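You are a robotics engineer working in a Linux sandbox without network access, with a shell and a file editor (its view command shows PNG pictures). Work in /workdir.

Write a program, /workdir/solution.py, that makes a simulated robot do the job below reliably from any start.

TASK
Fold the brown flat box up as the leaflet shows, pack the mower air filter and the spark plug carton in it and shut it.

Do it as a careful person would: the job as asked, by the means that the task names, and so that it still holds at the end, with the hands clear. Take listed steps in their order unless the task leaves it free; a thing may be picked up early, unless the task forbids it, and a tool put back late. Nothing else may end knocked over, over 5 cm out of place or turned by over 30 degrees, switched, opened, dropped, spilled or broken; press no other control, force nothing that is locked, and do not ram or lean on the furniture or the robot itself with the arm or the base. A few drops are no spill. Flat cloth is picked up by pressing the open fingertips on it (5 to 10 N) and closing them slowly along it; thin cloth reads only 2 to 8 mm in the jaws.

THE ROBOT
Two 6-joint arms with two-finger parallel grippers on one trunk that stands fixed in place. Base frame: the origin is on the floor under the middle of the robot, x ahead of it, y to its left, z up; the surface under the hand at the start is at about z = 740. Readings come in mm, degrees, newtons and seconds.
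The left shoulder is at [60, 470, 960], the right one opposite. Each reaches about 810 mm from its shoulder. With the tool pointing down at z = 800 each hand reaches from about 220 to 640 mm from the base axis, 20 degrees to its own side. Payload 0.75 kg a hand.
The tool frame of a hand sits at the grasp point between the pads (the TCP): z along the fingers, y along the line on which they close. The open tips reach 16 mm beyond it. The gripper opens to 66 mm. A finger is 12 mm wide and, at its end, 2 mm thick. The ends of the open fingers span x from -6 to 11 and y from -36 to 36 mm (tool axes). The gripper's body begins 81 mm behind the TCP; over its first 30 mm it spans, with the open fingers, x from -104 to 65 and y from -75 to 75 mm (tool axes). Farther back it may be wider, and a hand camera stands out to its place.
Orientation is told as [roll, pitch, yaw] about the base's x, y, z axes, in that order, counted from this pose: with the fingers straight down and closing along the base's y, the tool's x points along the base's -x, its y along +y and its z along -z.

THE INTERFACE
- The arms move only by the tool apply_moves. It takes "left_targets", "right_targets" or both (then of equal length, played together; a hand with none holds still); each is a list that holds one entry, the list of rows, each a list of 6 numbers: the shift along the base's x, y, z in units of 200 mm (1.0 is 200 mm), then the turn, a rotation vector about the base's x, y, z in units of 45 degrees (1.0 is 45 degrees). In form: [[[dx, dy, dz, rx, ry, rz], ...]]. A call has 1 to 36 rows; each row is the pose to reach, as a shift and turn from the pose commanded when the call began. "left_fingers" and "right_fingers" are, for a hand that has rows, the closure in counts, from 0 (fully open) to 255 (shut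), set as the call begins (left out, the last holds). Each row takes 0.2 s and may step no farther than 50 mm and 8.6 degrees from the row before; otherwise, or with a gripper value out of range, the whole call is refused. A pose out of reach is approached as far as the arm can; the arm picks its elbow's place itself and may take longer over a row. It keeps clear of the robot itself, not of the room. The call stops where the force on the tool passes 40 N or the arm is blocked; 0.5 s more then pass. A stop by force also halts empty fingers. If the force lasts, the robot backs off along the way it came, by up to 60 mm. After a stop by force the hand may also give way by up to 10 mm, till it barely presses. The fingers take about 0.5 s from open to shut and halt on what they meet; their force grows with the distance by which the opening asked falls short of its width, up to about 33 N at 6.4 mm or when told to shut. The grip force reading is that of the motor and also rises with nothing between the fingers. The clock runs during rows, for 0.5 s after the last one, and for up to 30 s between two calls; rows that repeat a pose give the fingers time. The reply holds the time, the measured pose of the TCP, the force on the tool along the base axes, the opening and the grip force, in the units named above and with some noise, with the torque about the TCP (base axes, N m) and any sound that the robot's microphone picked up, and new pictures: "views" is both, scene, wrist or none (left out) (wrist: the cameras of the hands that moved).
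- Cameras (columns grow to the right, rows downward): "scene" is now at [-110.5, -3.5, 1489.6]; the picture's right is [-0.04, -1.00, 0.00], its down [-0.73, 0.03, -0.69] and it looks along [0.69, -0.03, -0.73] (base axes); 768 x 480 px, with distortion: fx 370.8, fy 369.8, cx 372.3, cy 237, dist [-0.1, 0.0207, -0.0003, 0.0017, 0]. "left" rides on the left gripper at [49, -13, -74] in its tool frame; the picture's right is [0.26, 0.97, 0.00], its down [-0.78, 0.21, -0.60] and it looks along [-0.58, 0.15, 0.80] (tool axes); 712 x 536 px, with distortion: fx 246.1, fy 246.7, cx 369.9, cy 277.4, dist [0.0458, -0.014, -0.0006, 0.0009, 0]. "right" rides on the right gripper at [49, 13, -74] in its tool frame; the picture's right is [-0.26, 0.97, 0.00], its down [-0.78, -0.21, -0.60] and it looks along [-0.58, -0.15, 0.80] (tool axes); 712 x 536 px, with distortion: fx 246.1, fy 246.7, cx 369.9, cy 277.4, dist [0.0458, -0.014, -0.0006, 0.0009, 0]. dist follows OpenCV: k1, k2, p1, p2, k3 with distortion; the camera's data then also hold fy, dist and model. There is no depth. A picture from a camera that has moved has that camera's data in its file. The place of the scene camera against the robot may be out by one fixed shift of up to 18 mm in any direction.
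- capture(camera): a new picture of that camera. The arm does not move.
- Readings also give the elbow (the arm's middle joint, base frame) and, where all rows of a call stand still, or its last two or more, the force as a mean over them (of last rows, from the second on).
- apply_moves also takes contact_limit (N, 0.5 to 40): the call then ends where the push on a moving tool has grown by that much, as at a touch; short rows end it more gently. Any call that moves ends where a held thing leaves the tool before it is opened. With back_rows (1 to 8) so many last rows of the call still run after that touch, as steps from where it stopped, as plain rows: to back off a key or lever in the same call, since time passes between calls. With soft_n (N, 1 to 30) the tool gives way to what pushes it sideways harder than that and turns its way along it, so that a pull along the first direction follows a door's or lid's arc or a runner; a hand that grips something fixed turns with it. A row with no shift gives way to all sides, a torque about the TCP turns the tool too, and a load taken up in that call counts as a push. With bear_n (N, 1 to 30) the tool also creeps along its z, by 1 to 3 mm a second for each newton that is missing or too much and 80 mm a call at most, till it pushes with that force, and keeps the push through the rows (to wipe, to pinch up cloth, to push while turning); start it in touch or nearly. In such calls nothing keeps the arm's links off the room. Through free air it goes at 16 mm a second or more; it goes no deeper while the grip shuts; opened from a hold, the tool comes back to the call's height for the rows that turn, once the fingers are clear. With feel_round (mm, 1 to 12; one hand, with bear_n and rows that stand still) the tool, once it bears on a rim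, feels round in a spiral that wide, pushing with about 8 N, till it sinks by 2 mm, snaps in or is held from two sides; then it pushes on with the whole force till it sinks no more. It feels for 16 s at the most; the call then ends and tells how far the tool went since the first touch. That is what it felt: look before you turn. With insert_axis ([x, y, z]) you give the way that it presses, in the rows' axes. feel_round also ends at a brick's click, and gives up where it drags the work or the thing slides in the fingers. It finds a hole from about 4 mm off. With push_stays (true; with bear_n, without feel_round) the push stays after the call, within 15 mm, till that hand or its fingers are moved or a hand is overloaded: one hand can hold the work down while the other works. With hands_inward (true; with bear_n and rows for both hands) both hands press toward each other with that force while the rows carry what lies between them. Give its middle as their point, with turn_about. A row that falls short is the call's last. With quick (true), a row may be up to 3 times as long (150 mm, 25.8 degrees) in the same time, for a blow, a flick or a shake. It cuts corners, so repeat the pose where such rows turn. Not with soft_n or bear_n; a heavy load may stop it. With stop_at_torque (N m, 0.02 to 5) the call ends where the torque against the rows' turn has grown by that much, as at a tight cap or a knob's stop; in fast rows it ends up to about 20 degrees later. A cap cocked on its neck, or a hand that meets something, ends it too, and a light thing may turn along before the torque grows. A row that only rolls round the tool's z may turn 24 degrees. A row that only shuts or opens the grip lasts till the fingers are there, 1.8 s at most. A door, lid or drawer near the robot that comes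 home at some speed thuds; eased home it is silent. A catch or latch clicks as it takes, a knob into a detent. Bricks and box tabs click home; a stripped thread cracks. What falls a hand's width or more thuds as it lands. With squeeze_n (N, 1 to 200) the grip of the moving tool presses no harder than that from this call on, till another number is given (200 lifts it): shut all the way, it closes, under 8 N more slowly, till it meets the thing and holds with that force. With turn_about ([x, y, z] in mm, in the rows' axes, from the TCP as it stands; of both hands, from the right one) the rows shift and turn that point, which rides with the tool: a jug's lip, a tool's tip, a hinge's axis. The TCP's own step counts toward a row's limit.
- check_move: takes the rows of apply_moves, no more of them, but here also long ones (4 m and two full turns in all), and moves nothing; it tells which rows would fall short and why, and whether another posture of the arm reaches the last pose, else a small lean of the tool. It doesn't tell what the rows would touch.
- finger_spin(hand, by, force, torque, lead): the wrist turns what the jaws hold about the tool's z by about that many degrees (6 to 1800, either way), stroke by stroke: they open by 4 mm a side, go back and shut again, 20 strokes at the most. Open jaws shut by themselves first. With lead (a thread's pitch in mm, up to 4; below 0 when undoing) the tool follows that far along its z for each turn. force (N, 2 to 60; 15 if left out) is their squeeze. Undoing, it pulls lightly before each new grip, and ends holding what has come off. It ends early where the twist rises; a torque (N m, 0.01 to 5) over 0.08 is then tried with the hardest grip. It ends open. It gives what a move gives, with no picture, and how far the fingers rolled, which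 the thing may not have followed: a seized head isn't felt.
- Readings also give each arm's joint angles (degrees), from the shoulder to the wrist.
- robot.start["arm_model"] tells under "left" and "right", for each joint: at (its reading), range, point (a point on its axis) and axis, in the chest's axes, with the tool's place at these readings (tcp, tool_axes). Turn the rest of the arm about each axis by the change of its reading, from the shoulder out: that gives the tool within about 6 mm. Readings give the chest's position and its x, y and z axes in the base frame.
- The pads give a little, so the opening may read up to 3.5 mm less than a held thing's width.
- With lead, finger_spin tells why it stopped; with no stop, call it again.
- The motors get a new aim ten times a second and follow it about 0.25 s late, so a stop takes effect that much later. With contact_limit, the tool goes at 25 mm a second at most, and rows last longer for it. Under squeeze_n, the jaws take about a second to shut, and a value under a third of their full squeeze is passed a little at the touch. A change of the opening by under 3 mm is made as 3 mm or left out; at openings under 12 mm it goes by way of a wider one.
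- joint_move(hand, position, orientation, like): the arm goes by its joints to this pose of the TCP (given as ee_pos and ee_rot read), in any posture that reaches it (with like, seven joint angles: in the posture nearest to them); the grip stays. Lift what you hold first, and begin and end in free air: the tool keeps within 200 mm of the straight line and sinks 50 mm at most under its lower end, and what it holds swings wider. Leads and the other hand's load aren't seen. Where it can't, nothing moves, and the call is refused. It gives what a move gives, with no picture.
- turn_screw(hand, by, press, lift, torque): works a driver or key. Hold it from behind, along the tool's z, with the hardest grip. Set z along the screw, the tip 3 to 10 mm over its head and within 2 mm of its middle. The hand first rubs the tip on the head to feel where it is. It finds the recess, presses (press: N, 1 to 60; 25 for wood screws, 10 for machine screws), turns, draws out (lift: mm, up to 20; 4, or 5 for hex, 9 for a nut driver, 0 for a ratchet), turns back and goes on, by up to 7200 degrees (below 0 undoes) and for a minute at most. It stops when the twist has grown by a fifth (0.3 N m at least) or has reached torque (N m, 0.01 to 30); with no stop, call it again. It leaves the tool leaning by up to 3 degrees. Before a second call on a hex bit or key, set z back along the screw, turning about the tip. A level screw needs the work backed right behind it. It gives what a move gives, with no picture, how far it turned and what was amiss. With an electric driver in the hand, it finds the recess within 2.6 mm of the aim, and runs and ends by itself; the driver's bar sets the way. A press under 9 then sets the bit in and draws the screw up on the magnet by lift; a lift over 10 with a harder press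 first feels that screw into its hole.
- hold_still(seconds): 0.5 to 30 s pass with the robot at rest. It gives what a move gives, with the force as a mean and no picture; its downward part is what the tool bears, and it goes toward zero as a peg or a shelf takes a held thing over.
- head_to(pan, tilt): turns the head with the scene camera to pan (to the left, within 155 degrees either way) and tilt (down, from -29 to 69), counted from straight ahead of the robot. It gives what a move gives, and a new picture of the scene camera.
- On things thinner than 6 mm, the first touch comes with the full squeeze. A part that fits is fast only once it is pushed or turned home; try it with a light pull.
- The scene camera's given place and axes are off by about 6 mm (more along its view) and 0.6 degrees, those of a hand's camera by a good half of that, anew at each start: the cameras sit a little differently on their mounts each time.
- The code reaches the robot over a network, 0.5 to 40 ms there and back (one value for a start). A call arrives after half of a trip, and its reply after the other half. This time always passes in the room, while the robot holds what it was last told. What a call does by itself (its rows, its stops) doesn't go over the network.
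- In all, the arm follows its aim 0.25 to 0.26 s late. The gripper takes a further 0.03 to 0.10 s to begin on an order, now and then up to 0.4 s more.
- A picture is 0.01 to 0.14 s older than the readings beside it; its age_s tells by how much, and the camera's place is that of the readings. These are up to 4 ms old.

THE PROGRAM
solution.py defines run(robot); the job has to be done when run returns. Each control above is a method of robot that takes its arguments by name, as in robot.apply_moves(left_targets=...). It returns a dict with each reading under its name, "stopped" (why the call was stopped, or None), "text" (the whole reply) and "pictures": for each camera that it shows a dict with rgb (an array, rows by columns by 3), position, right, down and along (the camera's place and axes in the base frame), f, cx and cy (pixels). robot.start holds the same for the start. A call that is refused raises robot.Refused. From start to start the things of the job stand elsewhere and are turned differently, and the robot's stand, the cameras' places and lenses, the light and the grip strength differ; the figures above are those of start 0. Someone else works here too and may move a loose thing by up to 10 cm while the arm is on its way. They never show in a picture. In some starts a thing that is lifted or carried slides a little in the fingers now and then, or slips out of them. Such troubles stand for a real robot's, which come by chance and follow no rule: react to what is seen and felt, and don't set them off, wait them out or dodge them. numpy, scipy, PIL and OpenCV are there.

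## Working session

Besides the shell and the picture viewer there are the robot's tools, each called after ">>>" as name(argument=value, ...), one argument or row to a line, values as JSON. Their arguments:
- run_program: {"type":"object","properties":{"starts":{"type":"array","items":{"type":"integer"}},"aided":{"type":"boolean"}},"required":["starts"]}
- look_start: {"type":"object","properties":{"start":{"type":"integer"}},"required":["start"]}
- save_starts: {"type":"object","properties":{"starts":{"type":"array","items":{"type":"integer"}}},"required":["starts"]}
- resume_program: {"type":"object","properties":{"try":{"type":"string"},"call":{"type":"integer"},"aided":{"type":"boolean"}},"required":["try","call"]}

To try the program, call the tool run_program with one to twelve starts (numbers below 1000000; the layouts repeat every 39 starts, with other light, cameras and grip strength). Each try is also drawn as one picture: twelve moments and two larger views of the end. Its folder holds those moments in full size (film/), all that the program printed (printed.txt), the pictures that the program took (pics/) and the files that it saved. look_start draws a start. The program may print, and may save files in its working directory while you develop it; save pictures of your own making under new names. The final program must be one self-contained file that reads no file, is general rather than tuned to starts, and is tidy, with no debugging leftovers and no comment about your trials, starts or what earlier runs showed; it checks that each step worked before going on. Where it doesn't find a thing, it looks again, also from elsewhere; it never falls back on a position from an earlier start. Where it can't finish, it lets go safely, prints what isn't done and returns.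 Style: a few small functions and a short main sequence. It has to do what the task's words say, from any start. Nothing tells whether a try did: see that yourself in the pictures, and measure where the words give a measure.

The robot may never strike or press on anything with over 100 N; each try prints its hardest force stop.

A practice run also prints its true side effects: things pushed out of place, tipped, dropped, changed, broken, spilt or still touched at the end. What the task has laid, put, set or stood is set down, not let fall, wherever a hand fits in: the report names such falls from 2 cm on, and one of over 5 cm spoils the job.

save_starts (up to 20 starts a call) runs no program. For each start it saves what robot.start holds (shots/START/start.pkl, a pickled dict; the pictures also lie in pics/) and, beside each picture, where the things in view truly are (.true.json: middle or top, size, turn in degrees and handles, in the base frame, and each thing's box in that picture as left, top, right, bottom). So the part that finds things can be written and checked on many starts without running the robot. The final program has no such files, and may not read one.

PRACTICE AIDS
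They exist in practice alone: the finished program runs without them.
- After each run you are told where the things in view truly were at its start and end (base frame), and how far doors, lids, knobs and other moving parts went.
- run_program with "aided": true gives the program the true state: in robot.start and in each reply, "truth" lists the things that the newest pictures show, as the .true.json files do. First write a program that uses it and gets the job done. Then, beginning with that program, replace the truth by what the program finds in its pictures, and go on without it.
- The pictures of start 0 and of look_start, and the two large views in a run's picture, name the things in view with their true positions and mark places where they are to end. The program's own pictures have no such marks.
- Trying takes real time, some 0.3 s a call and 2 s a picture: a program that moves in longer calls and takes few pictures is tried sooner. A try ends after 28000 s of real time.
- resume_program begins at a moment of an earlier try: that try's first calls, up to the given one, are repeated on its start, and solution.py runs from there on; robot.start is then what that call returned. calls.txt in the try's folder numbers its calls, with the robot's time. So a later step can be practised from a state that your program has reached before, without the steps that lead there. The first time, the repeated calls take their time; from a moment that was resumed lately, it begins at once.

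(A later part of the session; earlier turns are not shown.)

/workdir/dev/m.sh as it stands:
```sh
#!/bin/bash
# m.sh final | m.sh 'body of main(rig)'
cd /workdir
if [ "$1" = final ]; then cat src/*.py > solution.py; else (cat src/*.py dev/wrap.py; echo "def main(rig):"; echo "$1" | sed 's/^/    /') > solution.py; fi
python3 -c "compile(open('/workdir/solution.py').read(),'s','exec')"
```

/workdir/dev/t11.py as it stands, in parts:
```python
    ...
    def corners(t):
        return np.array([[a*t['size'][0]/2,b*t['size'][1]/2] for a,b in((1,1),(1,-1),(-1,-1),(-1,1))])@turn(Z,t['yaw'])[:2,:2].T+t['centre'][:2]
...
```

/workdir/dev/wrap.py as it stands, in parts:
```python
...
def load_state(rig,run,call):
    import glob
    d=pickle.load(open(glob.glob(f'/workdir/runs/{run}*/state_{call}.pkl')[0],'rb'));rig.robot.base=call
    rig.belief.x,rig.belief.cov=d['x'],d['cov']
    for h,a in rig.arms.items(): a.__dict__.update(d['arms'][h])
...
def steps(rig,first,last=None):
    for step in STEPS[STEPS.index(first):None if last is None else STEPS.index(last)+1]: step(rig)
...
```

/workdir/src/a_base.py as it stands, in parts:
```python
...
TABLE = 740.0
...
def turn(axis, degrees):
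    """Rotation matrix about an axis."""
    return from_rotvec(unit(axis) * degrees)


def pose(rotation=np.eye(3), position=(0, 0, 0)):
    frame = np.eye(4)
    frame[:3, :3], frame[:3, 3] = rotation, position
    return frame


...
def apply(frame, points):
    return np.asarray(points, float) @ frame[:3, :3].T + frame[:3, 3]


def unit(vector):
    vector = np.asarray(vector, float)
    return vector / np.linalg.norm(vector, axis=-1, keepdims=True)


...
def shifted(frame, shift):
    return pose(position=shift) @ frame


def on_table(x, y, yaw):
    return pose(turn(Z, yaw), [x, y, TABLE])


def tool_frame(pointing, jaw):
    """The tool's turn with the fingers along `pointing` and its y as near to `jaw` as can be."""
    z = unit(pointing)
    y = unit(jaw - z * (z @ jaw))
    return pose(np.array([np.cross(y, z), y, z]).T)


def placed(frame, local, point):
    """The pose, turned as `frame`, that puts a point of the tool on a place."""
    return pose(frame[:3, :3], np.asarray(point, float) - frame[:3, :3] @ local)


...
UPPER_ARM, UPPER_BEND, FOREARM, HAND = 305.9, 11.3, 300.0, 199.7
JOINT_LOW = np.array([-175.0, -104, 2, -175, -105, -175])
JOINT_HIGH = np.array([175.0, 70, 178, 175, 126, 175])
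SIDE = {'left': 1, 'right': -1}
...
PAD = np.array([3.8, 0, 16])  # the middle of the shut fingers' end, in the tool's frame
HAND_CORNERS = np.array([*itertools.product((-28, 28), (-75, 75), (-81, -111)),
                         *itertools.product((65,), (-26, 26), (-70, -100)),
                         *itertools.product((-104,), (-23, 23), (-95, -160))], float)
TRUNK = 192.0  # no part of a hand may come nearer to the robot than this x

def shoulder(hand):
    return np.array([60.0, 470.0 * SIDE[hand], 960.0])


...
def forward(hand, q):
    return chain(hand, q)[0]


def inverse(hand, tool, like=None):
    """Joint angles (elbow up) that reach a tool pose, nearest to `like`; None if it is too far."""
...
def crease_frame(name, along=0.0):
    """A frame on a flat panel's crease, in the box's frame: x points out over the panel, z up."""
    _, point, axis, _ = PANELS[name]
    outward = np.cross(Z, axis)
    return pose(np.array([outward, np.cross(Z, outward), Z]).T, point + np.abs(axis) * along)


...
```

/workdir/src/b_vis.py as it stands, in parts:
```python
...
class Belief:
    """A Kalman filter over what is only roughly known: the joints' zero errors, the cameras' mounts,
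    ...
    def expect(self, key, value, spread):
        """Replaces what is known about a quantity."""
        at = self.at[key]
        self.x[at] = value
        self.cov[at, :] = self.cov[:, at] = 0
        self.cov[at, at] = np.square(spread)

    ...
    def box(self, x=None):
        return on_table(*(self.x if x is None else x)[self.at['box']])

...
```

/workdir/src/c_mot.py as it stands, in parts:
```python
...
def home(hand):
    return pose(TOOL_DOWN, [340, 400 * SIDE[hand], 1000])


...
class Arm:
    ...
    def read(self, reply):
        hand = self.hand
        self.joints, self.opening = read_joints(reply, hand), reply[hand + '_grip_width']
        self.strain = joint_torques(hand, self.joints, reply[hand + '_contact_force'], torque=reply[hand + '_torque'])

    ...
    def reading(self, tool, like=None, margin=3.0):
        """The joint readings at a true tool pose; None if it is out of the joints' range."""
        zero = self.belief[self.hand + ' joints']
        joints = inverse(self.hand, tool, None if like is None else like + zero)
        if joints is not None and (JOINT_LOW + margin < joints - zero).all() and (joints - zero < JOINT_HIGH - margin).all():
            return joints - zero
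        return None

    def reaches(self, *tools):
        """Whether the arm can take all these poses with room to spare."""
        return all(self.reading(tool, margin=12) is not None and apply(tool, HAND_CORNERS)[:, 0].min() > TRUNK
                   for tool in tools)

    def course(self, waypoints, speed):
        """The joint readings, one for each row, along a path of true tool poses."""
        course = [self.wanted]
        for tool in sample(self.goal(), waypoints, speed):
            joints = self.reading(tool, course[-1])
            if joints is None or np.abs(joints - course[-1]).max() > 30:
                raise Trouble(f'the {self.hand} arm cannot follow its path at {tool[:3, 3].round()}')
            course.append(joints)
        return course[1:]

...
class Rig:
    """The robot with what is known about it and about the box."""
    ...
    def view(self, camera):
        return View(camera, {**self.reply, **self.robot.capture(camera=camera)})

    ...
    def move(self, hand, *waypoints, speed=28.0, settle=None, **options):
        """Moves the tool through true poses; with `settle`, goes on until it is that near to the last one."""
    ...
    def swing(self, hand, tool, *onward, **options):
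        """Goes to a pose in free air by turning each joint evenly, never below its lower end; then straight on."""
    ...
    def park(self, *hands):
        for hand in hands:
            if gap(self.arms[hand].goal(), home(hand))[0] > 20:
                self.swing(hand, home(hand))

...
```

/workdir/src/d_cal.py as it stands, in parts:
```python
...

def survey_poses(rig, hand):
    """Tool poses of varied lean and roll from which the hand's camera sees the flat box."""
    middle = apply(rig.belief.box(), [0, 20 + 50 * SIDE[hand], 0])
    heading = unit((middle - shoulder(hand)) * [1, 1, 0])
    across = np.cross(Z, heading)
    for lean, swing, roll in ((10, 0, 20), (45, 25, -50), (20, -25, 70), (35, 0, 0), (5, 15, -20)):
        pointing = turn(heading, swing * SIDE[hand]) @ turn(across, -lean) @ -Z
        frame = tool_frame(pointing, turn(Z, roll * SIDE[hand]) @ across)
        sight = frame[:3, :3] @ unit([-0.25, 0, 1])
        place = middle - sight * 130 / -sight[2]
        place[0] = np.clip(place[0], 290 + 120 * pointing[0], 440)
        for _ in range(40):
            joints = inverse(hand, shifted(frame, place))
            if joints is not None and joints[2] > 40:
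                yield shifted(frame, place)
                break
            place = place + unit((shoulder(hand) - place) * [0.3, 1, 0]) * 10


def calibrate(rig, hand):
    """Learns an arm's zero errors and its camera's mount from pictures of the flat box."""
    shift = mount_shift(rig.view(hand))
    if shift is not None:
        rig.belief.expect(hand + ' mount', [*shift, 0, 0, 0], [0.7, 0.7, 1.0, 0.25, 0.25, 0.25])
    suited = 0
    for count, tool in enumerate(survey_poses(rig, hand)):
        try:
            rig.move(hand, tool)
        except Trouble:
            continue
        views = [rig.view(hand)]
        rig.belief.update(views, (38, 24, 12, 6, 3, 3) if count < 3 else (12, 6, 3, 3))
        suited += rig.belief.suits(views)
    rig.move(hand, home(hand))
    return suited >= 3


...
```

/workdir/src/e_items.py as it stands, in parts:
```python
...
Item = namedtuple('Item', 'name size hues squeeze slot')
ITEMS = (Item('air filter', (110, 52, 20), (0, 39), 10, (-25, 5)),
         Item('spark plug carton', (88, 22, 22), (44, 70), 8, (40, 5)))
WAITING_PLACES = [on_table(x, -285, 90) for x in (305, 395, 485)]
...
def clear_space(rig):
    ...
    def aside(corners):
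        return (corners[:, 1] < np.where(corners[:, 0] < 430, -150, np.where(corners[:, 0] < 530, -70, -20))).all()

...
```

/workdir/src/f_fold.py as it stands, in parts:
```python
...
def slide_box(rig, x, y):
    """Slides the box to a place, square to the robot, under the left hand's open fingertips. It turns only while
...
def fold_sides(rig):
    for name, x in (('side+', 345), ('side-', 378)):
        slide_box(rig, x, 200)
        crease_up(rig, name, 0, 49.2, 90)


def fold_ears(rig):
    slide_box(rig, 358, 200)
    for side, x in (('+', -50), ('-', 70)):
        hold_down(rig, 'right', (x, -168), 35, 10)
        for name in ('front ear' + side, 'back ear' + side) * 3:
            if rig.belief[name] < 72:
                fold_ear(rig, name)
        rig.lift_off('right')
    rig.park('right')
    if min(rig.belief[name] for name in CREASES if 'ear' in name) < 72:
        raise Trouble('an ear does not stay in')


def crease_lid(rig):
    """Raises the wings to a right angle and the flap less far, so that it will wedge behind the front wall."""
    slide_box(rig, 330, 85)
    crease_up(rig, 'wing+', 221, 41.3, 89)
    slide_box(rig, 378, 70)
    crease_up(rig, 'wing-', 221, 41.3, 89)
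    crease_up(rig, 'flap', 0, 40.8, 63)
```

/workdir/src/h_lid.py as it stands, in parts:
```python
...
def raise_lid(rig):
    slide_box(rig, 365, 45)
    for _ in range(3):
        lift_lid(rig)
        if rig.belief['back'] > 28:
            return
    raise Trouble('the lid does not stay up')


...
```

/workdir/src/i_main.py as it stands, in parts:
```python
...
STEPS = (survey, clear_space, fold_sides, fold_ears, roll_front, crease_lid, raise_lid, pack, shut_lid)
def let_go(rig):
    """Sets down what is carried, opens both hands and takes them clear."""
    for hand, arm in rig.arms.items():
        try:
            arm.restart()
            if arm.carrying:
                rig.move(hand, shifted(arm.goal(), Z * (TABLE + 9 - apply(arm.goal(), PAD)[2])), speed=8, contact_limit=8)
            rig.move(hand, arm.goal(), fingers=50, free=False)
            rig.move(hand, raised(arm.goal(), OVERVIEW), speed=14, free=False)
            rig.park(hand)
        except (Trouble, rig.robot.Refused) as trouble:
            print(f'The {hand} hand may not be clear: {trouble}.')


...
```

```bash
cd /workdir; cat > dev/dry2.py <<'E'
# kinematic dry run of src/*.py on all layouts (no pictures)
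import sys,os,pickle,json,glob,traceback
exec(''.join(open(f).read() for f in sorted(glob.glob('/workdir/src/*.py'))))
np.set_printoptions(precision=0,suppress=True,linewidth=200)
W={};OUT=[]
class Fake:
    class Refused(Exception): pass
    def __init__(s,n): s.start=pickle.load(open(f'/workdir/shots/{n}/start.pkl','rb'))
def where(): return '>'.join(f.name for f in traceback.extract_stack()[1:-2] if f.name not in('move','swing','<module>','play'))
def play(self,hand,course,fingers=None,free=True,press=0,**o):
    a=self.arms[hand];a.wanted=a.joints=course[-1];W['t']+=0.2*len(course)+0.7
    P=np.array([apply(forward(hand,q+self.belief[hand+' joints']),np.vstack([HAND_CORNERS,PAD])) for q in course])
    if P[...,0].min()<186: OUT.append(f'trunk {P[...,0].min():.0f} {where()}')
    if P[:,:-1,2].min()<TABLE+25: OUT.append(f'low {P[:,:-1,2].min()-TABLE:.0f} {where()}')
    if fingers is not None: a.opening=fingers or W.get('w',2)
    if press==25: self.clicks=2
    return True
Rig.play=play;Rig.view=lambda s,c:type('V',(),dict(name=c))();Belief.camera=lambda *a:None
def wait(s,t): W['t']+=t
Rig.wait=wait
def watch(rig,hand=None,choices=None):
    for c in choices or {}:
        v=rig.belief[c]
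        if c[:4] in('side','wing') or (c=='flap' and len(choices)==1): rig.belief.expect(c,min(v*2.2+10,90 if c!='flap' else 62),1)
        if c=='front': rig.belief.expect(c,38,1)
        if c=='inner': rig.belief.expect(c,98,1)
        if c=='back' and v<30: rig.belief.expect(c,41,1)
    if choices and len(choices)==1 and list(choices)[0][:4] in ('side','wing','flap'): rig.belief.expect('box',W['before'],1)
_p=pinch
def pinch(rig,name,along,width,wanted,place):
    W['before']=np.r_[(place[:3,3]-(place@crease_frame(name))[:3,0]*14)[:2],0];_p(rig,name,along,width,wanted,place)
def fit_item(v,c,item): return W[item.name]
_c,_d=carry,drag_nearer
def drag_nearer(rig,item,place):
    _d(rig,item,place);W['dragged']=1;d=np.array([430,-230,TABLE])-place[:3,3];W[item.name]=shifted(place,unit(d)*min(110,np.linalg.norm(d)));OUT.append('drag')
def carry(rig,item,place,target):
    W['w']=item.size[1]-1;W['dragged']=0;_c(rig,item,place,target);W['w']=2
    if not W['dragged']: W[item.name]=target;OUT.append(item.name[0]+str(target[:2,3]))
for n in map(int,sys.argv[1:] or range(39)):
    T={t['name']:t for t in json.load(open(f'/workdir/shots/{n}/pics/000_scene.true.json'))['things']}
    rig=Rig(Fake(n));W['t']=0;OUT.clear();b=T['brown flat box'];rig.belief.expect('box',[*b['centre'][:2],b['yaw']],1)
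    rng=np.random.default_rng(n)
    for h in SIDE: rig.belief.expect(h+' joints',rng.normal(size=6)*[1,1,1,2.5,2.5,2.5],1e-3)
    for it,k in zip(ITEMS,('mower air filter','spark plug carton')): W[it.name]=on_table(*T[k]['centre'][:2],T[k]['yaw'])
    try:
        rig.park(*SIDE)
        for h in SIDE:
            for tool in survey_poses(rig,h):
                try: rig.move(h,tool)
                except Trouble: OUT.append('skip')
            rig.move(h,home(h))
        for st in STEPS[1:]: st(rig)
    except Trouble as e: OUT.append('TROUBLE '+str(e)+' '+'>'.join(f.name for f in traceback.extract_tb(e.__traceback__)[1:-2]))
    print(n,round(W['t']),'; '.join(dict.fromkeys(OUT)))
E
time python3 dev/dry2.py 2>&1 | cut -c1-330
```

```text
0 1181 skip; a[ 305. -285.]; low 18 fold_sides>crease_up>pinch>pinch; low 16 fold_sides>crease_up>pinch>pinch; low 22 fold_sides>crease_up>pinch>pinch; low 15 fold_sides>crease_up>pinch>pinch; low 14 fold_sides>crease_up>pinch>pinch; low 21 fold_sides>crease_up>pinch>pinch; trunk 183 fold_sides>crease_up>pinch>pinch>bear; low 21
1 24 skip; TROUBLE the left arm cannot follow its path at [347. 352. 885.] 
2 1158 skip; low 18 fold_sides>crease_up>pinch>pinch; low 16 fold_sides>crease_up>pinch>pinch; low 22 fold_sides>crease_up>pinch>pinch; low 15 fold_sides>crease_up>pinch>pinch; low 14 fold_sides>crease_up>pinch>pinch; low 21 fold_sides>crease_up>pinch>pinch; trunk 183 fold_sides>crease_up>pinch>pinch>bear; low 21 roll_front>hold
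3 1070 skip; s[ 305. -285.]; low 18 fold_sides>crease_up>pinch>pinch; low 16 fold_sides>crease_up>pinch>pinch; low 22 fold_sides>crease_up>pinch>pinch; low 15 fold_sides>crease_up>pinch>pinch; low 14 fold_sides>crease_up>pinch>pinch; low 21 fold_sides>crease_up>pinch>pinch; trunk 183 fold_sides>crease_up>pinch>pinch>bear; low 21
4 1182 skip; a[ 485. -285.]; low 18 fold_sides>crease_up>pinch>pinch; low 16 fold_sides>crease_up>pinch>pinch; low 22 fold_sides>crease_up>pinch>pinch; low 15 fold_sides>crease_up>pinch>pinch; low 14 fold_sides>crease_up>pinch>pinch; low 21 fold_sides>crease_up>pinch>pinch; trunk 183 fold_sides>crease_up>pinch>pinch>bear; low 21
5 1209 skip; a[ 485. -285.]; s[ 305. -285.]; low 18 fold_sides>crease_up>pinch>pinch; low 16 fold_sides>crease_up>pinch>pinch; low 22 fold_sides>crease_up>pinch>pinch; low 15 fold_sides>crease_up>pinch>pinch; low 14 fold_sides>crease_up>pinch>pinch; low 21 fold_sides>crease_up>pinch>pinch; trunk 183 fold_sides>crease_up>pinch>pi
6 1178 skip; drag; low 18 fold_sides>crease_up>pinch>pinch; low 16 fold_sides>crease_up>pinch>pinch; low 22 fold_sides>crease_up>pinch>pinch; low 15 fold_sides>crease_up>pinch>pinch; low 14 fold_sides>crease_up>pinch>pinch; low 21 fold_sides>crease_up>pinch>pinch; trunk 183 fold_sides>crease_up>pinch>pinch>bear; low 21 roll_fron
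7 25 skip; TROUBLE the left arm cannot follow its path at [341. 291. 883.] 
8 1162 skip; low 18 fold_sides>crease_up>pinch>pinch; low 16 fold_sides>crease_up>pinch>pinch; low 22 fold_sides>crease_up>pinch>pinch; low 15 fold_sides>crease_up>pinch>pinch; low 14 fold_sides>crease_up>pinch>pinch; low 21 fold_sides>crease_up>pinch>pinch; trunk 183 fold_sides>crease_up>pinch>pinch>bear; low 21 roll_front>hold
9 1157 skip; low 18 fold_sides>crease_up>pinch>pinch; low 16 fold_sides>crease_up>pinch>pinch; low 22 fold_sides>crease_up>pinch>pinch; low 15 fold_sides>crease_up>pinch>pinch; low 14 fold_sides>crease_up>pinch>pinch; low 21 fold_sides>crease_up>pinch>pinch; trunk 183 fold_sides>crease_up>pinch>pinch>bear; low 21 roll_front>hold
10 23 skip; TROUBLE the left arm cannot follow its path at [351. 372. 887.] 
11 1186 skip; s[ 485. -285.]; low 18 fold_sides>crease_up>pinch>pinch; low 16 fold_sides>crease_up>pinch>pinch; low 22 fold_sides>crease_up>pinch>pinch; low 15 fold_sides>crease_up>pinch>pinch; low 14 fold_sides>crease_up>pinch>pinch; low 21 fold_sides>crease_up>pinch>pinch; trunk 183 fold_sides>crease_up>pinch>pinch>bear; low 2
12 24 skip; TROUBLE the left arm cannot follow its path at [343. 333. 883.] 
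13 25 skip; TROUBLE the left arm cannot follow its path at [348. 348. 885.] 
14 25 skip; TROUBLE the left arm cannot follow its path at [341. 294. 882.] 
15 23 skip; TROUBLE the left arm cannot follow its path at [351. 381. 887.] 
16 24 skip; TROUBLE the left arm cannot follow its path at [349. 344. 885.] 
17 1165 low 18 fold_sides>crease_up>pinch>pinch; low 16 fold_sides>crease_up>pinch>pinch; low 22 fold_sides>crease_up>pinch>pinch; low 15 fold_sides>crease_up>pinch>pinch; low 14 fold_sides>crease_up>pinch>pinch; low 21 fold_sides>crease_up>pinch>pinch; trunk 183 fold_sides>crease_up>pinch>pinch>bear; low 21 roll_front>hold_down
18 1180 skip; low 18 fold_sides>crease_up>pinch>pinch; low 16 fold_sides>crease_up>pinch>pinch; low 22 fold_sides>crease_up>pinch>pinch; low 15 fold_sides>crease_up>pinch>pinch; low 14 fold_sides>crease_up>pinch>pinch; low 21 fold_sides>crease_up>pinch>pinch; trunk 183 fold_sides>crease_up>pinch>pinch>bear; low 21 roll_front>hol
19 1232 skip; drag; a[ 485. -285.]; s[ 305. -285.]; low 18 fold_sides>crease_up>pinch>pinch; low 16 fold_sides>crease_up>pinch>pinch; low 22 fold_sides>crease_up>pinch>pinch; low 15 fold_sides>crease_up>pinch>pinch; low 14 fold_sides>crease_up>pinch>pinch; low 21 fold_sides>crease_up>pinch>pinch; trunk 183 fold_sides>crease_up>p
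20 1161 skip; low 18 fold_sides>crease_up>pinch>pinch; low 16 fold_sides>crease_up>pinch>pinch; low 22 fold_sides>crease_up>pinch>pinch; low 15 fold_sides>crease_up>pinch>pinch; low 14 fold_sides>crease_up>pinch>pinch; low 21 fold_sides>crease_up>pinch>pinch; trunk 183 fold_sides>crease_up>pinch>pinch>bear; low 21 roll_front>hol
21 1191 a[ 305. -285.]; low 18 fold_sides>crease_up>pinch>pinch; low 16 fold_sides>crease_up>pinch>pinch; low 22 fold_sides>crease_up>pinch>pinch; low 15 fold_sides>crease_up>pinch>pinch; low 14 fold_sides>crease_up>pinch>pinch; low 21 fold_sides>crease_up>pinch>pinch; trunk 183 fold_sides>crease_up>pinch>pinch>bear; low 21 roll
22 1185 skip; a[ 485. -285.]; low 18 fold_sides>crease_up>pinch>pinch; low 16 fold_sides>crease_up>pinch>pinch; low 22 fold_sides>crease_up>pinch>pinch; low 15 fold_sides>crease_up>pinch>pinch; low 14 fold_sides>crease_up>pinch>pinch; low 21 fold_sides>crease_up>pinch>pinch; trunk 183 fold_sides>crease_up>pinch>pinch>bear; low 2
23 24 skip; TROUBLE the left arm cannot follow its path at [349. 367. 885.] 
24 24 skip; TROUBLE the left arm cannot follow its path at [349. 354. 885.] 
25 25 skip; TROUBLE the left arm cannot follow its path at [339. 286. 882.] 
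26 1181 skip; s[ 305. -285.]; low 18 fold_sides>crease_up>pinch>pinch; low 16 fold_sides>crease_up>pinch>pinch; low 22 fold_sides>crease_up>pinch>pinch; low 15 fold_sides>crease_up>pinch>pinch; low 14 fold_sides>crease_up>pinch>pinch; low 21 fold_sides>crease_up>pinch>pinch; trunk 183 fold_sides>crease_up>pinch>pinch>bear; low 2
27 1190 s[ 305. -285.]; low 18 fold_sides>crease_up>pinch>pinch; low 16 fold_sides>crease_up>pinch>pinch; low 22 fold_sides>crease_up>pinch>pinch; low 15 fold_sides>crease_up>pinch>pinch; low 14 fold_sides>crease_up>pinch>pinch; low 21 fold_sides>crease_up>pinch>pinch; trunk 183 fold_sides>crease_up>pinch>pinch>bear; low 21 roll
28 25 skip; TROUBLE the left arm cannot follow its path at [346. 323. 885.] 
29 1167 low 18 fold_sides>crease_up>pinch>pinch; low 16 fold_sides>crease_up>pinch>pinch; low 22 fold_sides>crease_up>pinch>pinch; low 15 fold_sides>crease_up>pinch>pinch; low 14 fold_sides>crease_up>pinch>pinch; low 21 fold_sides>crease_up>pinch>pinch; trunk 183 fold_sides>crease_up>pinch>pinch>bear; low 21 roll_front>hold_down
30 24 skip; TROUBLE the left arm cannot follow its path at [345. 351. 883.] 
31 1174 skip; a[ 485. -285.]; low 18 fold_sides>crease_up>pinch>pinch; low 16 fold_sides>crease_up>pinch>pinch; low 22 fold_sides>crease_up>pinch>pinch; low 15 fold_sides>crease_up>pinch>pinch; low 14 fold_sides>crease_up>pinch>pinch; low 21 fold_sides>crease_up>pinch>pinch; trunk 183 fold_sides>crease_up>pinch>pinch>bear; low 2
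32 1163 low 18 fold_sides>crease_up>pinch>pinch; low 16 fold_sides>crease_up>pinch>pinch; low 22 fold_sides>crease_up>pinch>pinch; low 15 fold_sides>crease_up>pinch>pinch; low 14 fold_sides>crease_up>pinch>pinch; low 21 fold_sides>crease_up>pinch>pinch; trunk 183 fold_sides>crease_up>pinch>pinch>bear; low 21 roll_front>hold_down
33 24 skip; TROUBLE the left arm cannot follow its path at [340. 283. 882.] 
34 1151 skip; low 18 fold_sides>crease_up>pinch>pinch; low 16 fold_sides>crease_up>pinch>pinch; low 22 fold_sides>crease_up>pinch>pinch; low 15 fold_sides>crease_up>pinch>pinch; low 14 fold_sides>crease_up>pinch>pinch; low 21 fold_sides>crease_up>pinch>pinch; trunk 183 fold_sides>crease_up>pinch>pinch>bear; low 21 roll_front>hol
35 1159 skip; low 18 fold_sides>crease_up>pinch>pinch; low 16 fold_sides>crease_up>pinch>pinch; low 22 fold_sides>crease_up>pinch>pinch; low 15 fold_sides>crease_up>pinch>pinch; low 14 fold_sides>crease_up>pinch>pinch; low 21 fold_sides>crease_up>pinch>pinch; trunk 183 fold_sides>crease_up>pinch>pinch>bear; low 21 roll_front>hol
36 24 skip; TROUBLE the left arm cannot follow its path at [347. 335. 885.] 
37 1162 low 18 fold_sides>crease_up>pinch>pinch; low 16 fold_sides>crease_up>pinch>pinch; low 22 fold_sides>crease_up>pinch>pinch; low 15 fold_sides>crease_up>pinch>pinch; low 14 fold_sides>crease_up>pinch>pinch; low 21 fold_sides>crease_up>pinch>pinch; trunk 183 fold_sides>crease_up>pinch>pinch>bear; low 21 roll_front>hold_down
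38 1162 skip; low 18 fold_sides>crease_up>pinch>pinch; low 16 fold_sides>crease_up>pinch>pinch; low 22 fold_sides>crease_up>pinch>pinch; low 15 fold_sides>crease_up>pinch>pinch; low 14 fold_sides>crease_up>pinch>pinch; low 21 fold_sides>crease_up>pinch>pinch; trunk 183 fold_sides>crease_up>pinch>pinch>bear; low 21 roll_front>hol
real	0m31.262s
user	0m31.212s
sys	0m0.137s
```

```bash
cd /workdir; cat > tmp/ts.py <<'E'
exec(open('/workdir/dev/dry2.py').read().split("for n in map")[0])
for n in (1,10,0,32):
    T={t['name']:t for t in json.load(open(f'/workdir/shots/{n}/pics/000_scene.true.json'))['things']}
    rig=Rig(Fake(n));b=T['brown flat box'];rig.belief.expect('box',[*b['centre'][:2],b['yaw']],1)
    for h in SIDE:
        for tool in survey_poses(rig,h): print(n,h,inverse(h,tool),tool[:3,3],apply(tool,HAND_CORNERS)[:,0].min().round())
E
python3 tmp/ts.py
```

```text
1 left [ 35.   0. 130.  -1.  40.  22.] [327. 285. 870.] 244.0
1 left [  29.   -2.  153. -142.   25.   93.] [381. 350. 870.] 245.0
1 left [ 10.   1. 135.  47.  43.  17.] [343. 318. 870.] 265.0
1 left [ 18.  -9. 150.  58.  10. -70.] [348. 346. 870.] 235.0
1 left [ 46.   7. 122. -20.  51.   6.] [331. 269. 870.] 233.0
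1 right [63. 53. 42.  0. 75. 19.] [341.  71. 870.] 260.0
1 right [ 64.  27. 105. -89.  18.  40.] [361.  -1. 870.] 212.0
1 right [52. 55. 44. 29. 68. 55.] [375.  81. 870.] 321.0
1 right [62. 29. 93.  1. 23. -1.] [321.  32. 870.] 215.0
1 right [ 68.  51.  46. -16.  79. -13.] [330.  48. 870.] 226.0
10 left [ 27.   2. 128.  -1.  40.  22.] [358. 318. 870.] 275.0
10 left [  31.   -1.  153. -128.   28.   86.] [382. 365. 870.] 246.0
10 left [  3.   3. 134.  47.  43.  17.] [369. 352. 870.] 280.0
10 left [ 16. -10. 151.  49.   7. -57.] [352. 368. 870.] 241.0
10 left [ 38.   8. 120. -20.  52.   5.] [364. 302. 870.] 272.0
10 right [58. 52. 43.  1. 74. 17.] [380.  46. 870.] 300.0
10 right [ 67.  34.  92. -72.  23.  26.] [363.  46. 870.] 214.0
10 right [48. 55. 43. 30. 69. 53.] [413.  56. 870.] 357.0
10 right [61. 39. 74.  0. 31. -0.] [364.  77. 870.] 257.0
10 right [ 63.  53.  43. -15.  80. -15.] [371.  33. 870.] 266.0
0 left [ 42.   1. 128.   1.  40.  15.] [304. 245. 870.] 223.0
0 left [ 22.  -3. 154. 178.  22. 117.] [375. 338. 870.] 235.0
0 left [ 22.  -2. 140.  47.  43.  14.] [284. 272. 870.] 218.0
0 left [ 19.  -8. 148.  64.  17. -87.] [338. 320. 870.] 223.0
0 left [ 52.   8. 120. -20.  50.  -2.] [320. 228. 870.] 215.0
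0 right [66. 48. 51. -0. 71. 21.] [304.  72. 870.] 223.0
0 right [  60.   21.  116. -113.   15.   62.] [359. -51. 870.] 210.0
0 right [53. 43. 66. 32. 59. 49.] [335.  53. 870.] 282.0
0 right [ 59.  22. 105.  11.  18. -15.] [320. -18. 870.] 215.0
0 right [ 69.  52.  44. -16.  80. -13.] [318.  59. 870.] 214.0
32 left [ 57.  19. 103.   0.  48.  19.] [301.  97. 870.] 223.0
32 left [  44.    6.  142. -157.   19.  100.] [366. 210. 870.] 219.0
32 left [ 42.  17. 112.  42.  45.  29.] [313. 119. 870.] 254.0
32 left [ 43.   4. 134.  46.  12. -57.] [327. 182. 870.] 217.0
32 left [ 63.  27.  91. -18.  60.  -6.] [322.  80. 870.] 216.0
32 right [57. 24. 95. -0. 51. 21.] [321. -76. 870.] 243.0
32 right [  49.    9.  138. -140.   20.   88.] [ 368. -185.  870.] 222.0
32 right [ 41.  22. 103.  40.  47.  33.] [ 348. -100.  870.] 288.0
32 right [ 47.   6. 131.  29.  10. -36.] [ 329. -160.  870.] 218.0
32 right [ 64.  30.  85. -17.  63.  -4.] [321. -59. 870.] 215.0
```

```bash
cd /workdir/src && python3 - <<'E'
s=open('d_cal.py').read()
a=s.index("def survey_poses");b=s.index("def calibrate")
s=s[:a]+'''def survey_pose(rig, hand, lean, swing, roll):
    """A tool pose from which the hand's camera sees the flat box, leaning less where the wrist would be straight."""
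    middle = apply(rig.belief.box(), [0, 20 + 50 * SIDE[hand], 0])
    heading = unit((middle - shoulder(hand)) * [1, 1, 0])
    across = np.cross(Z, heading)
    pointing = turn(heading, swing * SIDE[hand]) @ turn(across, -lean) @ -Z
    frame = tool_frame(pointing, turn(Z, roll * SIDE[hand]) @ across)
    sight = frame[:3, :3] @ unit([-0.25, 0, 1])
    place = middle - sight * 130 / -sight[2]
    place[0] = np.clip(place[0], 290 + 120 * pointing[0], 440)
    while (joints := inverse(hand, shifted(frame, place))) is None or joints[2] < 40:
        place = place + unit((shoulder(hand) - place) * [0.3, 1, 0]) * 10
    if lean > 0 and (joints[4] < 28 or abs(joints[3]) > 80):
        return survey_pose(rig, hand, lean - 5, swing, roll)
    return shifted(frame, place)


'''+s[b:]
a=s.index("    suited = 0\n");b=s.index("        views = [rig.view(hand)]")
s=s[:a]+'''    suited = 0
    for count, angles in enumerate(((10, 0, 20), (45, 25, -50), (20, -25, 70), (35, 0, 0), (0, 15, -20))):
        rig.swing(hand, survey_pose(rig, hand, *angles))
'''+s[b:]
s=s.replace("    rig.move(hand, home(hand))\n    return suited","    rig.park(hand)\n    return suited")
open('d_cal.py','w').write(s)

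s=open('a_base.py').read()
s=s.replace("TRUNK = 192.0  # no part of a hand may come nearer to the robot than this x","TRUNK = 180.0  # the robot lets no part of a hand come nearer than this x")
open('a_base.py','w').write(s)
s=open('c_mot.py').read()
a=s.index("    def reaches(");b=s.index("    def course(")
s=s[:a]+'''    def room(self, tool):
        """How far the robot reckons the hand to be from its trunk at this pose."""
        return apply(forward(self.hand, self.reading(tool)), HAND_CORNERS)[:, 0].min() - TRUNK

    def reaches(self, *tools):
        """Whether the arm can take all these poses with room to spare."""
        return all(self.reading(tool, margin=12) is not None and self.room(tool) > 8 for tool in tools)

    def nearest_x(self):
        """How near to the trunk the hand can work on the table when it is upright and its jaws close along x."""
        return 274 - self.room(placed(tool_frame(-Z, X), PAD, [260, 200 * SIDE[self.hand], TABLE]))

'''+s[b:]
open('c_mot.py','w').write(s)
s=open('f_fold.py').read()
s=s.replace("(('side+', 345), ('side-', 378))","(('side+', 345), ('side-', rig.left.nearest_x() + 118))")
s=s.replace("slide_box(rig, 358, 200)","slide_box(rig, rig.left.nearest_x() + 93, 200)").replace("slide_box(rig, 378, 70)","slide_box(rig, rig.left.nearest_x() + 114, 70)")
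open('f_fold.py','w').write(s)
s=open('h_lid.py').read()
s=s.replace("slide_box(rig, 365, 45)","slide_box(rig, rig.right.nearest_x() + 93, 45)")
open('h_lid.py','w').write(s)
s=open('../dev/dry2.py').read()
s=s.replace("""            for tool in survey_poses(rig,h):
                try: rig.move(h,tool)
                except Trouble: OUT.append('skip')
            rig.move(h,home(h))""","""            for ang in ((10, 0, 20), (45, 25, -50), (20, -25, 70), (35, 0, 0), (0, 15, -20)): rig.swing(h,survey_pose(rig,h,*ang))
            rig.park(h)
        OUT.append(f'{rig.left.nearest_x():.0f} {rig.right.nearest_x():.0f}')""")
s=s.replace("""    if P[...,0].min()<186: OUT.append(f'trunk {P[...,0].min():.0f} {where()}')""","""    m=min(apply(forward(hand,q),HAND_CORNERS)[:,0].min() for q in course)
    if m<186: OUT.append(f'trunk {m:.0f} {where()}')""").replace("<TABLE+25","<TABLE+12")
open('../dev/dry2.py','w').write(s)
E
cd ..; python3 dev/dry2.py 2>&1 | cut -c1-250
```

```text
0 1190 268 271; a[ 305. -285.]; a[339.  50.]; s[404.  50.]
1 1218 266 270; a[ 485. -285.]; s[ 305. -285.]; a[338.  50.]; s[403.  50.]
2 1162 271 268; a[336.  50.]; s[401.  50.]
3 1074 266 279; s[ 305. -285.]; TROUBLE the right arm cannot follow its path at [ 582. -163.  774.] pack>bring>carry>carry>pick>drag_nearer>drag_nearer
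4 1190 270 279; a[ 485. -285.]; a[347.  50.]; s[412.  50.]
5 1217 273 267; a[ 485. -285.]; s[ 305. -285.]; a[335.  50.]; s[400.  50.]
6 1189 270 263; drag; a[331.  50.]; s[396.  50.]
7 1192 275 269; s[ 305. -285.]; a[337.  50.]; s[402.  50.]
8 1166 292 267; a[335.  50.]; s[400.  50.]
9 1165 275 277; a[345.  50.]; s[410.  50.]
10 96 279 267; a[ 485. -285.]; TROUBLE the right arm cannot follow its path at [ 348. -161.  794.] clear_space>bring>carry>carry>swing
11 1191 266 265; s[ 485. -285.]; a[333.  50.]; s[398.  50.]
12 1182 261 274; drag; a[342.  50.]; s[407.  50.]
13 1213 257 261; a[ 485. -285.]; s[ 305. -285.]; a[329.  50.]; s[394.  50.]
14 1189 282 261; s[ 305. -285.]; a[329.  50.]; s[394.  50.]
15 1214 276 274; a[ 485. -285.]; s[ 305. -285.]; a[342.  50.]; s[407.  50.]
16 1076 263 276; s[ 305. -285.]; TROUBLE the right arm cannot follow its path at [ 512. -183.  852.] pack>bring>carry>carry>pick>drag_nearer>drag_nearer>lift_off
17 540 276 283; TROUBLE an ear does not stay in 
18 539 267 265; TROUBLE an ear does not stay in 
19 1236 270 267; drag; a[ 485. -285.]; s[ 305. -285.]; a[335.  50.]; s[400.  50.]
20 1166 263 278; a[346.  50.]; s[411.  50.]
21 1191 270 274; a[ 305. -285.]; a[342.  50.]; s[407.  50.]
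22 1189 281 265; a[ 485. -285.]; a[333.  50.]; s[398.  50.]
23 1188 274 259; s[ 305. -285.]; a[327.  50.]; s[392.  50.]
24 1189 269 267; s[ 305. -285.]; a[335.  50.]; s[400.  50.]
25 1168 275 255; a[323.  50.]; s[388.  50.]
26 1191 274 265; s[ 305. -285.]; a[333.  50.]; s[398.  50.]
27 1190 260 277; s[ 305. -285.]; a[345.  50.]; s[410.  50.]
28 1213 277 268; a[ 485. -285.]; s[ 305. -285.]; a[336.  50.]; s[401.  50.]
29 1169 272 270; a[338.  50.]; s[403.  50.]
30 1190 268 272; s[ 305. -285.]; a[340.  50.]; s[405.  50.]
31 1191 269 258; a[ 485. -285.]; a[326.  50.]; s[391.  50.]
32 1163 266 275; a[343.  50.]; s[408.  50.]
33 1190 271 265; s[ 305. -285.]; a[333.  50.]; s[398.  50.]
34 1165 259 267; a[335.  50.]; s[400.  50.]
35 1163 267 276; a[344.  50.]; s[409.  50.]
36 1215 274 269; a[ 305. -285.]; s[ 485. -285.]; a[337.  50.]; s[402.  50.]
37 1165 268 285; trunk 183 raise_lid>lift_lid>take_wall; trunk 182 raise_lid>lift_lid>take_wall; trunk 182 raise_lid>lift_lid>leave_wall; trunk 183 raise_lid>lift_lid>leave_wall; a[353.  50.]; s[418.  50.]
38 1167 260 271; a[339.  50.]; s[404.  50.]
```

```bash
cd /workdir/src && python3 - <<'E'
s=open('a_base.py').read()
s=s.replace("[-175.0, -104, 2, -175, -105, -175]","[-175.0, -104, 15, -175, -105, -175]")
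open('a_base.py','w').write(s)
s=open('e_items.py').read()
s=s.replace("10, (-25, 5))","10, (22, 5))").replace("8, (40, 5))","8, (-38, 5))")
s=s.replace("top + unit(way) * min(np.linalg.norm(way), 130)","top + way * 130 / max(np.linalg.norm(way), 130)")
s=s.replace("np.where(corners[:, 0] < 430, -150, np.where(corners[:, 0] < 530, -70, -20))","np.interp(corners[:, 0], [430, 500, 560], [-150, -90, -20])")
open('e_items.py','w').write(s)
s=open('h_lid.py').read()
s=s.replace("nearest_x(0) + 93, 45)","nearest_x(0) + 97, 38)")
open('h_lid.py','w').write(s)
E
cd ..; sed -i 's/unit(d)\*min(130,np.linalg.norm(d))/d*130\/max(130,np.linalg.norm(d))/' dev/dry2.py; (python3 dev/dry2.py 2>&1 | cut -c1-250 >tmp/d1 &  R=100 python3 dev/dry2.py 2>&1 | cut -c1-250 > tmp/d2; wait); cat tmp/d1; echo; cat tmp/d2
```

```text
3 1212 drag
6 1214 drag
12 1212 drag
16 1211 drag
18 1187 drag
19 1241 drag

3 1213 drag
6 1214 drag
12 1213 drag
16 1204 drag
18 1191 drag
19 1242 drag
```

```bash
cd /workdir
dev/m.sh 'steps(rig,survey)'
```

```text
(no output)
```

>>> run_program(
  starts=[6,19],
  aided=true,
)

```text
start 6: the program ran to its end; ended at 199 s after 109 calls; force stops 0; side effects: none; picture: runs/055_start6/film.png
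truly, at the start (base frame, mm): brown flat box middle [339.0, 129.0, 741.0], turned 35.0 degrees; mower air filter middle [542.0, -98.0, 750.0], turned -34.0 degrees; brown flat box inside top [338.0, 130.0, 743.0], turned 35.0 degrees; spark plug carton middle [369.0, -225.0, 751.0], turned 145.0 degrees; brown flat box right side middle [433.0, 196.0, 741.0], turned to 0.0 degrees (shut 90.0, open 0.0); brown flat box front wall middle [400.0, 42.0, 741.0], turned to -0.0 degrees (shut 90.0, open 0.0); brown flat box right front ear middle [495.0, 108.0, 741.0], turned to -0.0 degrees (shut 90.0, open 0.0); brown flat box right back ear middle [372.0, 282.0, 741.0], turned to 0.0 degrees (shut 90.0, open 0.0); brown flat box back wall middle [277.0, 216.0, 741.0], turned to -0.0 degrees (shut 90.0, open 0.0); brown flat box wall top middle [416.0, 19.0, 741.0], turned to -0.0 degrees (shut 90.0, open 0.0); brown flat box inner wall middle [432.0, -3.0, 741.0], turned to -0.0 degrees (shut 90.0, open 0.0); brown flat box left side middle [244.0, 62.0, 741.0], turned to 0.0 degrees (shut 90.0, open 0.0); brown flat box left front ear middle [306.0, -26.0, 741.0], turned to -0.0 degrees (shut 90.0, open 0.0); leaflet middle [663.0, 208.0, 873.0], turned -92.0 degrees; brown flat box lid middle [219.0, 298.0, 741.0], turned to -0.0 degrees (shut 90.0, open 0.0); brown flat box right lid wing middle [303.0, 362.0, 741.0], turned to 0.0 degrees (shut 90.0, open 0.0)
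truly, at the end (base frame, mm): brown flat box middle [369.0, 194.0, 742.0], turned 14.0 degrees; mower air filter middle [483.0, -287.0, 750.0], turned -89.0 degrees; brown flat box inside top [369.0, 196.0, 743.0], turned 14.0 degrees; spark plug carton middle [369.0, -225.0, 751.0], turned 145.0 degrees; brown flat box back wall middle [344.0, 298.0, 742.0], turned to -0.0 degrees (shut 90.0, open 0.0); brown flat box lid middle [320.0, 396.0, 741.0], turned to 0.0 degrees (shut 90.0, open 0.0); brown flat box right back ear middle [457.0, 325.0, 742.0], turned to 0.0 degrees (shut 90.0, open 0.0); brown flat box left back ear middle [231.0, 269.0, 742.0], turned to 0.0 degrees (shut 90.0, open 0.0); brown flat box right lid wing middle [422.0, 424.0, 742.0], turned to 0.0 degrees (shut 90.0, open 0.0); brown flat box left lid wing middle [216.0, 373.0, 742.0], turned to 0.0 degrees (shut 90.0, open 0.0); brown flat box right side middle [482.0, 222.0, 742.0], turned to 0.0 degrees (shut 90.0, open 0.0); brown flat box left side middle [256.0, 167.0, 742.0], turned to 0.0 degrees (shut 90.0, open 0.0); brown flat box lid flap middle [297.0, 489.0, 742.0], turned to 0.0 degrees (shut 90.0, open 0.0); brown flat box front wall middle [394.0, 91.0, 742.0], turned to -0.0 degrees (shut 90.0, open 0.0); brown flat box right front ear middle [507.0, 118.0, 742.0], turned to 0.0 degrees (shut 90.0, open 0.0); brown flat box wall top middle [401.0, 64.0, 741.0], turned to 0.0 degrees (shut 90.0, open 0.0)
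truly, parts that move: brown flat box right side turns from 90 (shut) to 0 (open) degrees: 0 at the start, 0 to 0 on the way, 0 at the end; brown flat box front wall turns from 90 (shut) to 0 (open) degrees: -0 at the start, -0 to -0 on the way, -0 at the end; brown flat box right front ear turns from 90 (shut) to 0 (open) degrees: -0 at the start, -0 to -0 on the way, 0 at the end; brown flat box right back ear turns from 90 (shut) to 0 (open) degrees: 0 at the start, 0 to 0 on the way, 0 at the end; brown flat box back wall turns from 90 (shut) to 0 (open) degrees: -0 at the start, -0 to -0 on the way, -0 at the end; brown flat box wall top turns from 90 (shut) to 0 (open) degrees: -0 at the start, -0 to -0 on the way, 0 at the end; brown flat box inner wall turns from 90 (shut) to 0 (open) degrees: -0 at the start, -0 to -0 on the way, -0 at the end; brown flat box left side turns from 90 (shut) to 0 (open) degrees: 0 at the start, 0 to 0 on the way, 0 at the end
FAILED Trouble('the box does not slide')

start 19: the program ran to its end; ended at 463 s after 252 calls; force stops 0; side effects: none; picture: runs/055_start19/film.png
truly, at the start (base frame, mm): brown flat box middle [455.0, 212.0, 741.0], turned 11.0 degrees; mower air filter middle [493.0, -66.0, 750.0], turned 143.0 degrees; brown flat box inside top [455.0, 214.0, 743.0], turned 11.0 degrees; spark plug carton middle [347.0, -91.0, 751.0], turned -104.0 degrees; brown flat box back wall middle [434.0, 317.0, 741.0], turned to -0.0 degrees (shut 90.0, open 0.0); brown flat box left back ear middle [321.0, 293.0, 741.0], turned to 0.0 degrees (shut 90.0, open 0.0); brown flat box lid middle [414.0, 416.0, 741.0], turned to 0.0 degrees (shut 90.0, open 0.0); brown flat box left front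 ear middle [363.0, 84.0, 741.0], turned to -0.0 degrees (shut 90.0, open 0.0); brown flat box left lid wing middle [310.0, 398.0, 741.0], turned to 0.0 degrees (shut 90.0, open 0.0); brown flat box right back ear middle [548.0, 339.0, 741.0], turned to 0.0 degrees (shut 90.0, open 0.0); brown flat box left side middle [341.0, 189.0, 741.0], turned to 0.0 degrees (shut 90.0, open 0.0); brown flat box inner wall middle [488.0, 54.0, 741.0], turned to 0.0 degrees (shut 90.0, open 0.0); brown flat box right lid wing middle [517.0, 440.0, 741.0], turned to 0.0 degrees (shut 90.0, open 0.0); brown flat box wall top middle [482.0, 81.0, 741.0], turned to -0.0 degrees (shut 90.0, open 0.0); brown flat box front wall middle [476.0, 108.0, 741.0], turned to -0.0 degrees (shut 90.0, open 0.0); brown flat box right side middle [569.0, 236.0, 741.0], turned to 0.0 degrees (shut 90.0, open 0.0)
truly, at the end (base frame, mm): brown flat box middle [335.0, 198.0, 742.0], turned 2.0 degrees; mower air filter middle [488.0, -284.0, 750.0], turned 90.0 degrees; brown flat box inside top [335.0, 200.0, 743.0], turned 2.0 degrees; spark plug carton middle [306.0, -286.0, 751.0], turned 90.0 degrees; brown flat box right side middle [432.0, 202.0, 766.0], turned to 76.8 degrees (shut 90.0, open 0.0); brown flat box right front ear middle [437.0, 95.0, 765.0], turned to -1.1 degrees (shut 90.0, open 0.0); brown flat box right back ear middle [428.0, 308.0, 765.0], turned to -1.1 degrees (shut 90.0, open 0.0); brown flat box front wall middle [339.0, 92.0, 742.0], turned to 0.0 degrees (shut 90.0, open 0.0); brown flat box back wall middle [330.0, 304.0, 742.0], turned to -0.0 degrees (shut 90.0, open 0.0); brown flat box wall top middle [340.0, 64.0, 742.0], turned to -0.0 degrees (shut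 90.0, open 0.0); brown flat box inner wall middle [341.0, 37.0, 742.0], turned to -0.0 degrees (shut 90.0, open 0.0); brown flat box left side middle [219.0, 193.0, 742.0], turned to 0.4 degrees (shut 90.0, open 0.0); brown flat box right lid wing middle [432.0, 413.0, 742.0], turned to 0.0 degrees (shut 90.0, open 0.0); brown flat box left front ear middle [223.0, 86.0, 742.0], turned to 0.0 degrees (shut 90.0, open 0.0); brown flat box lid middle [326.0, 405.0, 741.0], turned to -0.0 degrees (shut 90.0, open 0.0); brown flat box left back ear middle [214.0, 299.0, 742.0], turned to 0.4 degrees (shut 90.0, open 0.0)
truly, parts that move: brown flat box back wall turns from 90 (shut) to 0 (open) degrees: -0 at the start, -0 to 0.5 on the way, -0 at the end; brown flat box left back ear turns from 90 (shut) to 0 (open) degrees: 0 at the start, 0 to 0.5 on the way, 0.4 at the end; brown flat box lid turns from 90 (shut) to 0 (open) degrees: 0 at the start, -0.1 to 0.1 on the way, -0 at the end; brown flat box left front ear turns from 90 (shut) to 0 (open) degrees: -0 at the start, -0 to 0.1 on the way, 0 at the end; brown flat box left lid wing turns from 90 (shut) to 0 (open) degrees: 0 at the start, 0 to 0.1 on the way, 0.1 at the end; brown flat box right back ear turns from 90 (shut) to 0 (open) degrees: 0 at the start, -1.3 to 0 on the way, -1.1 at the end; brown flat box left side turns from 90 (shut) to 0 (open) degrees: 0 at the start, 0 to 0.4 on the way, 0.4 at the end; brown flat box inner wall turns from 90 (shut) to 0 (open) degrees: 0 at the start, 0 to 0 on the way, -0 at the end
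FAILED Trouble('the side+ does not stay up')
```

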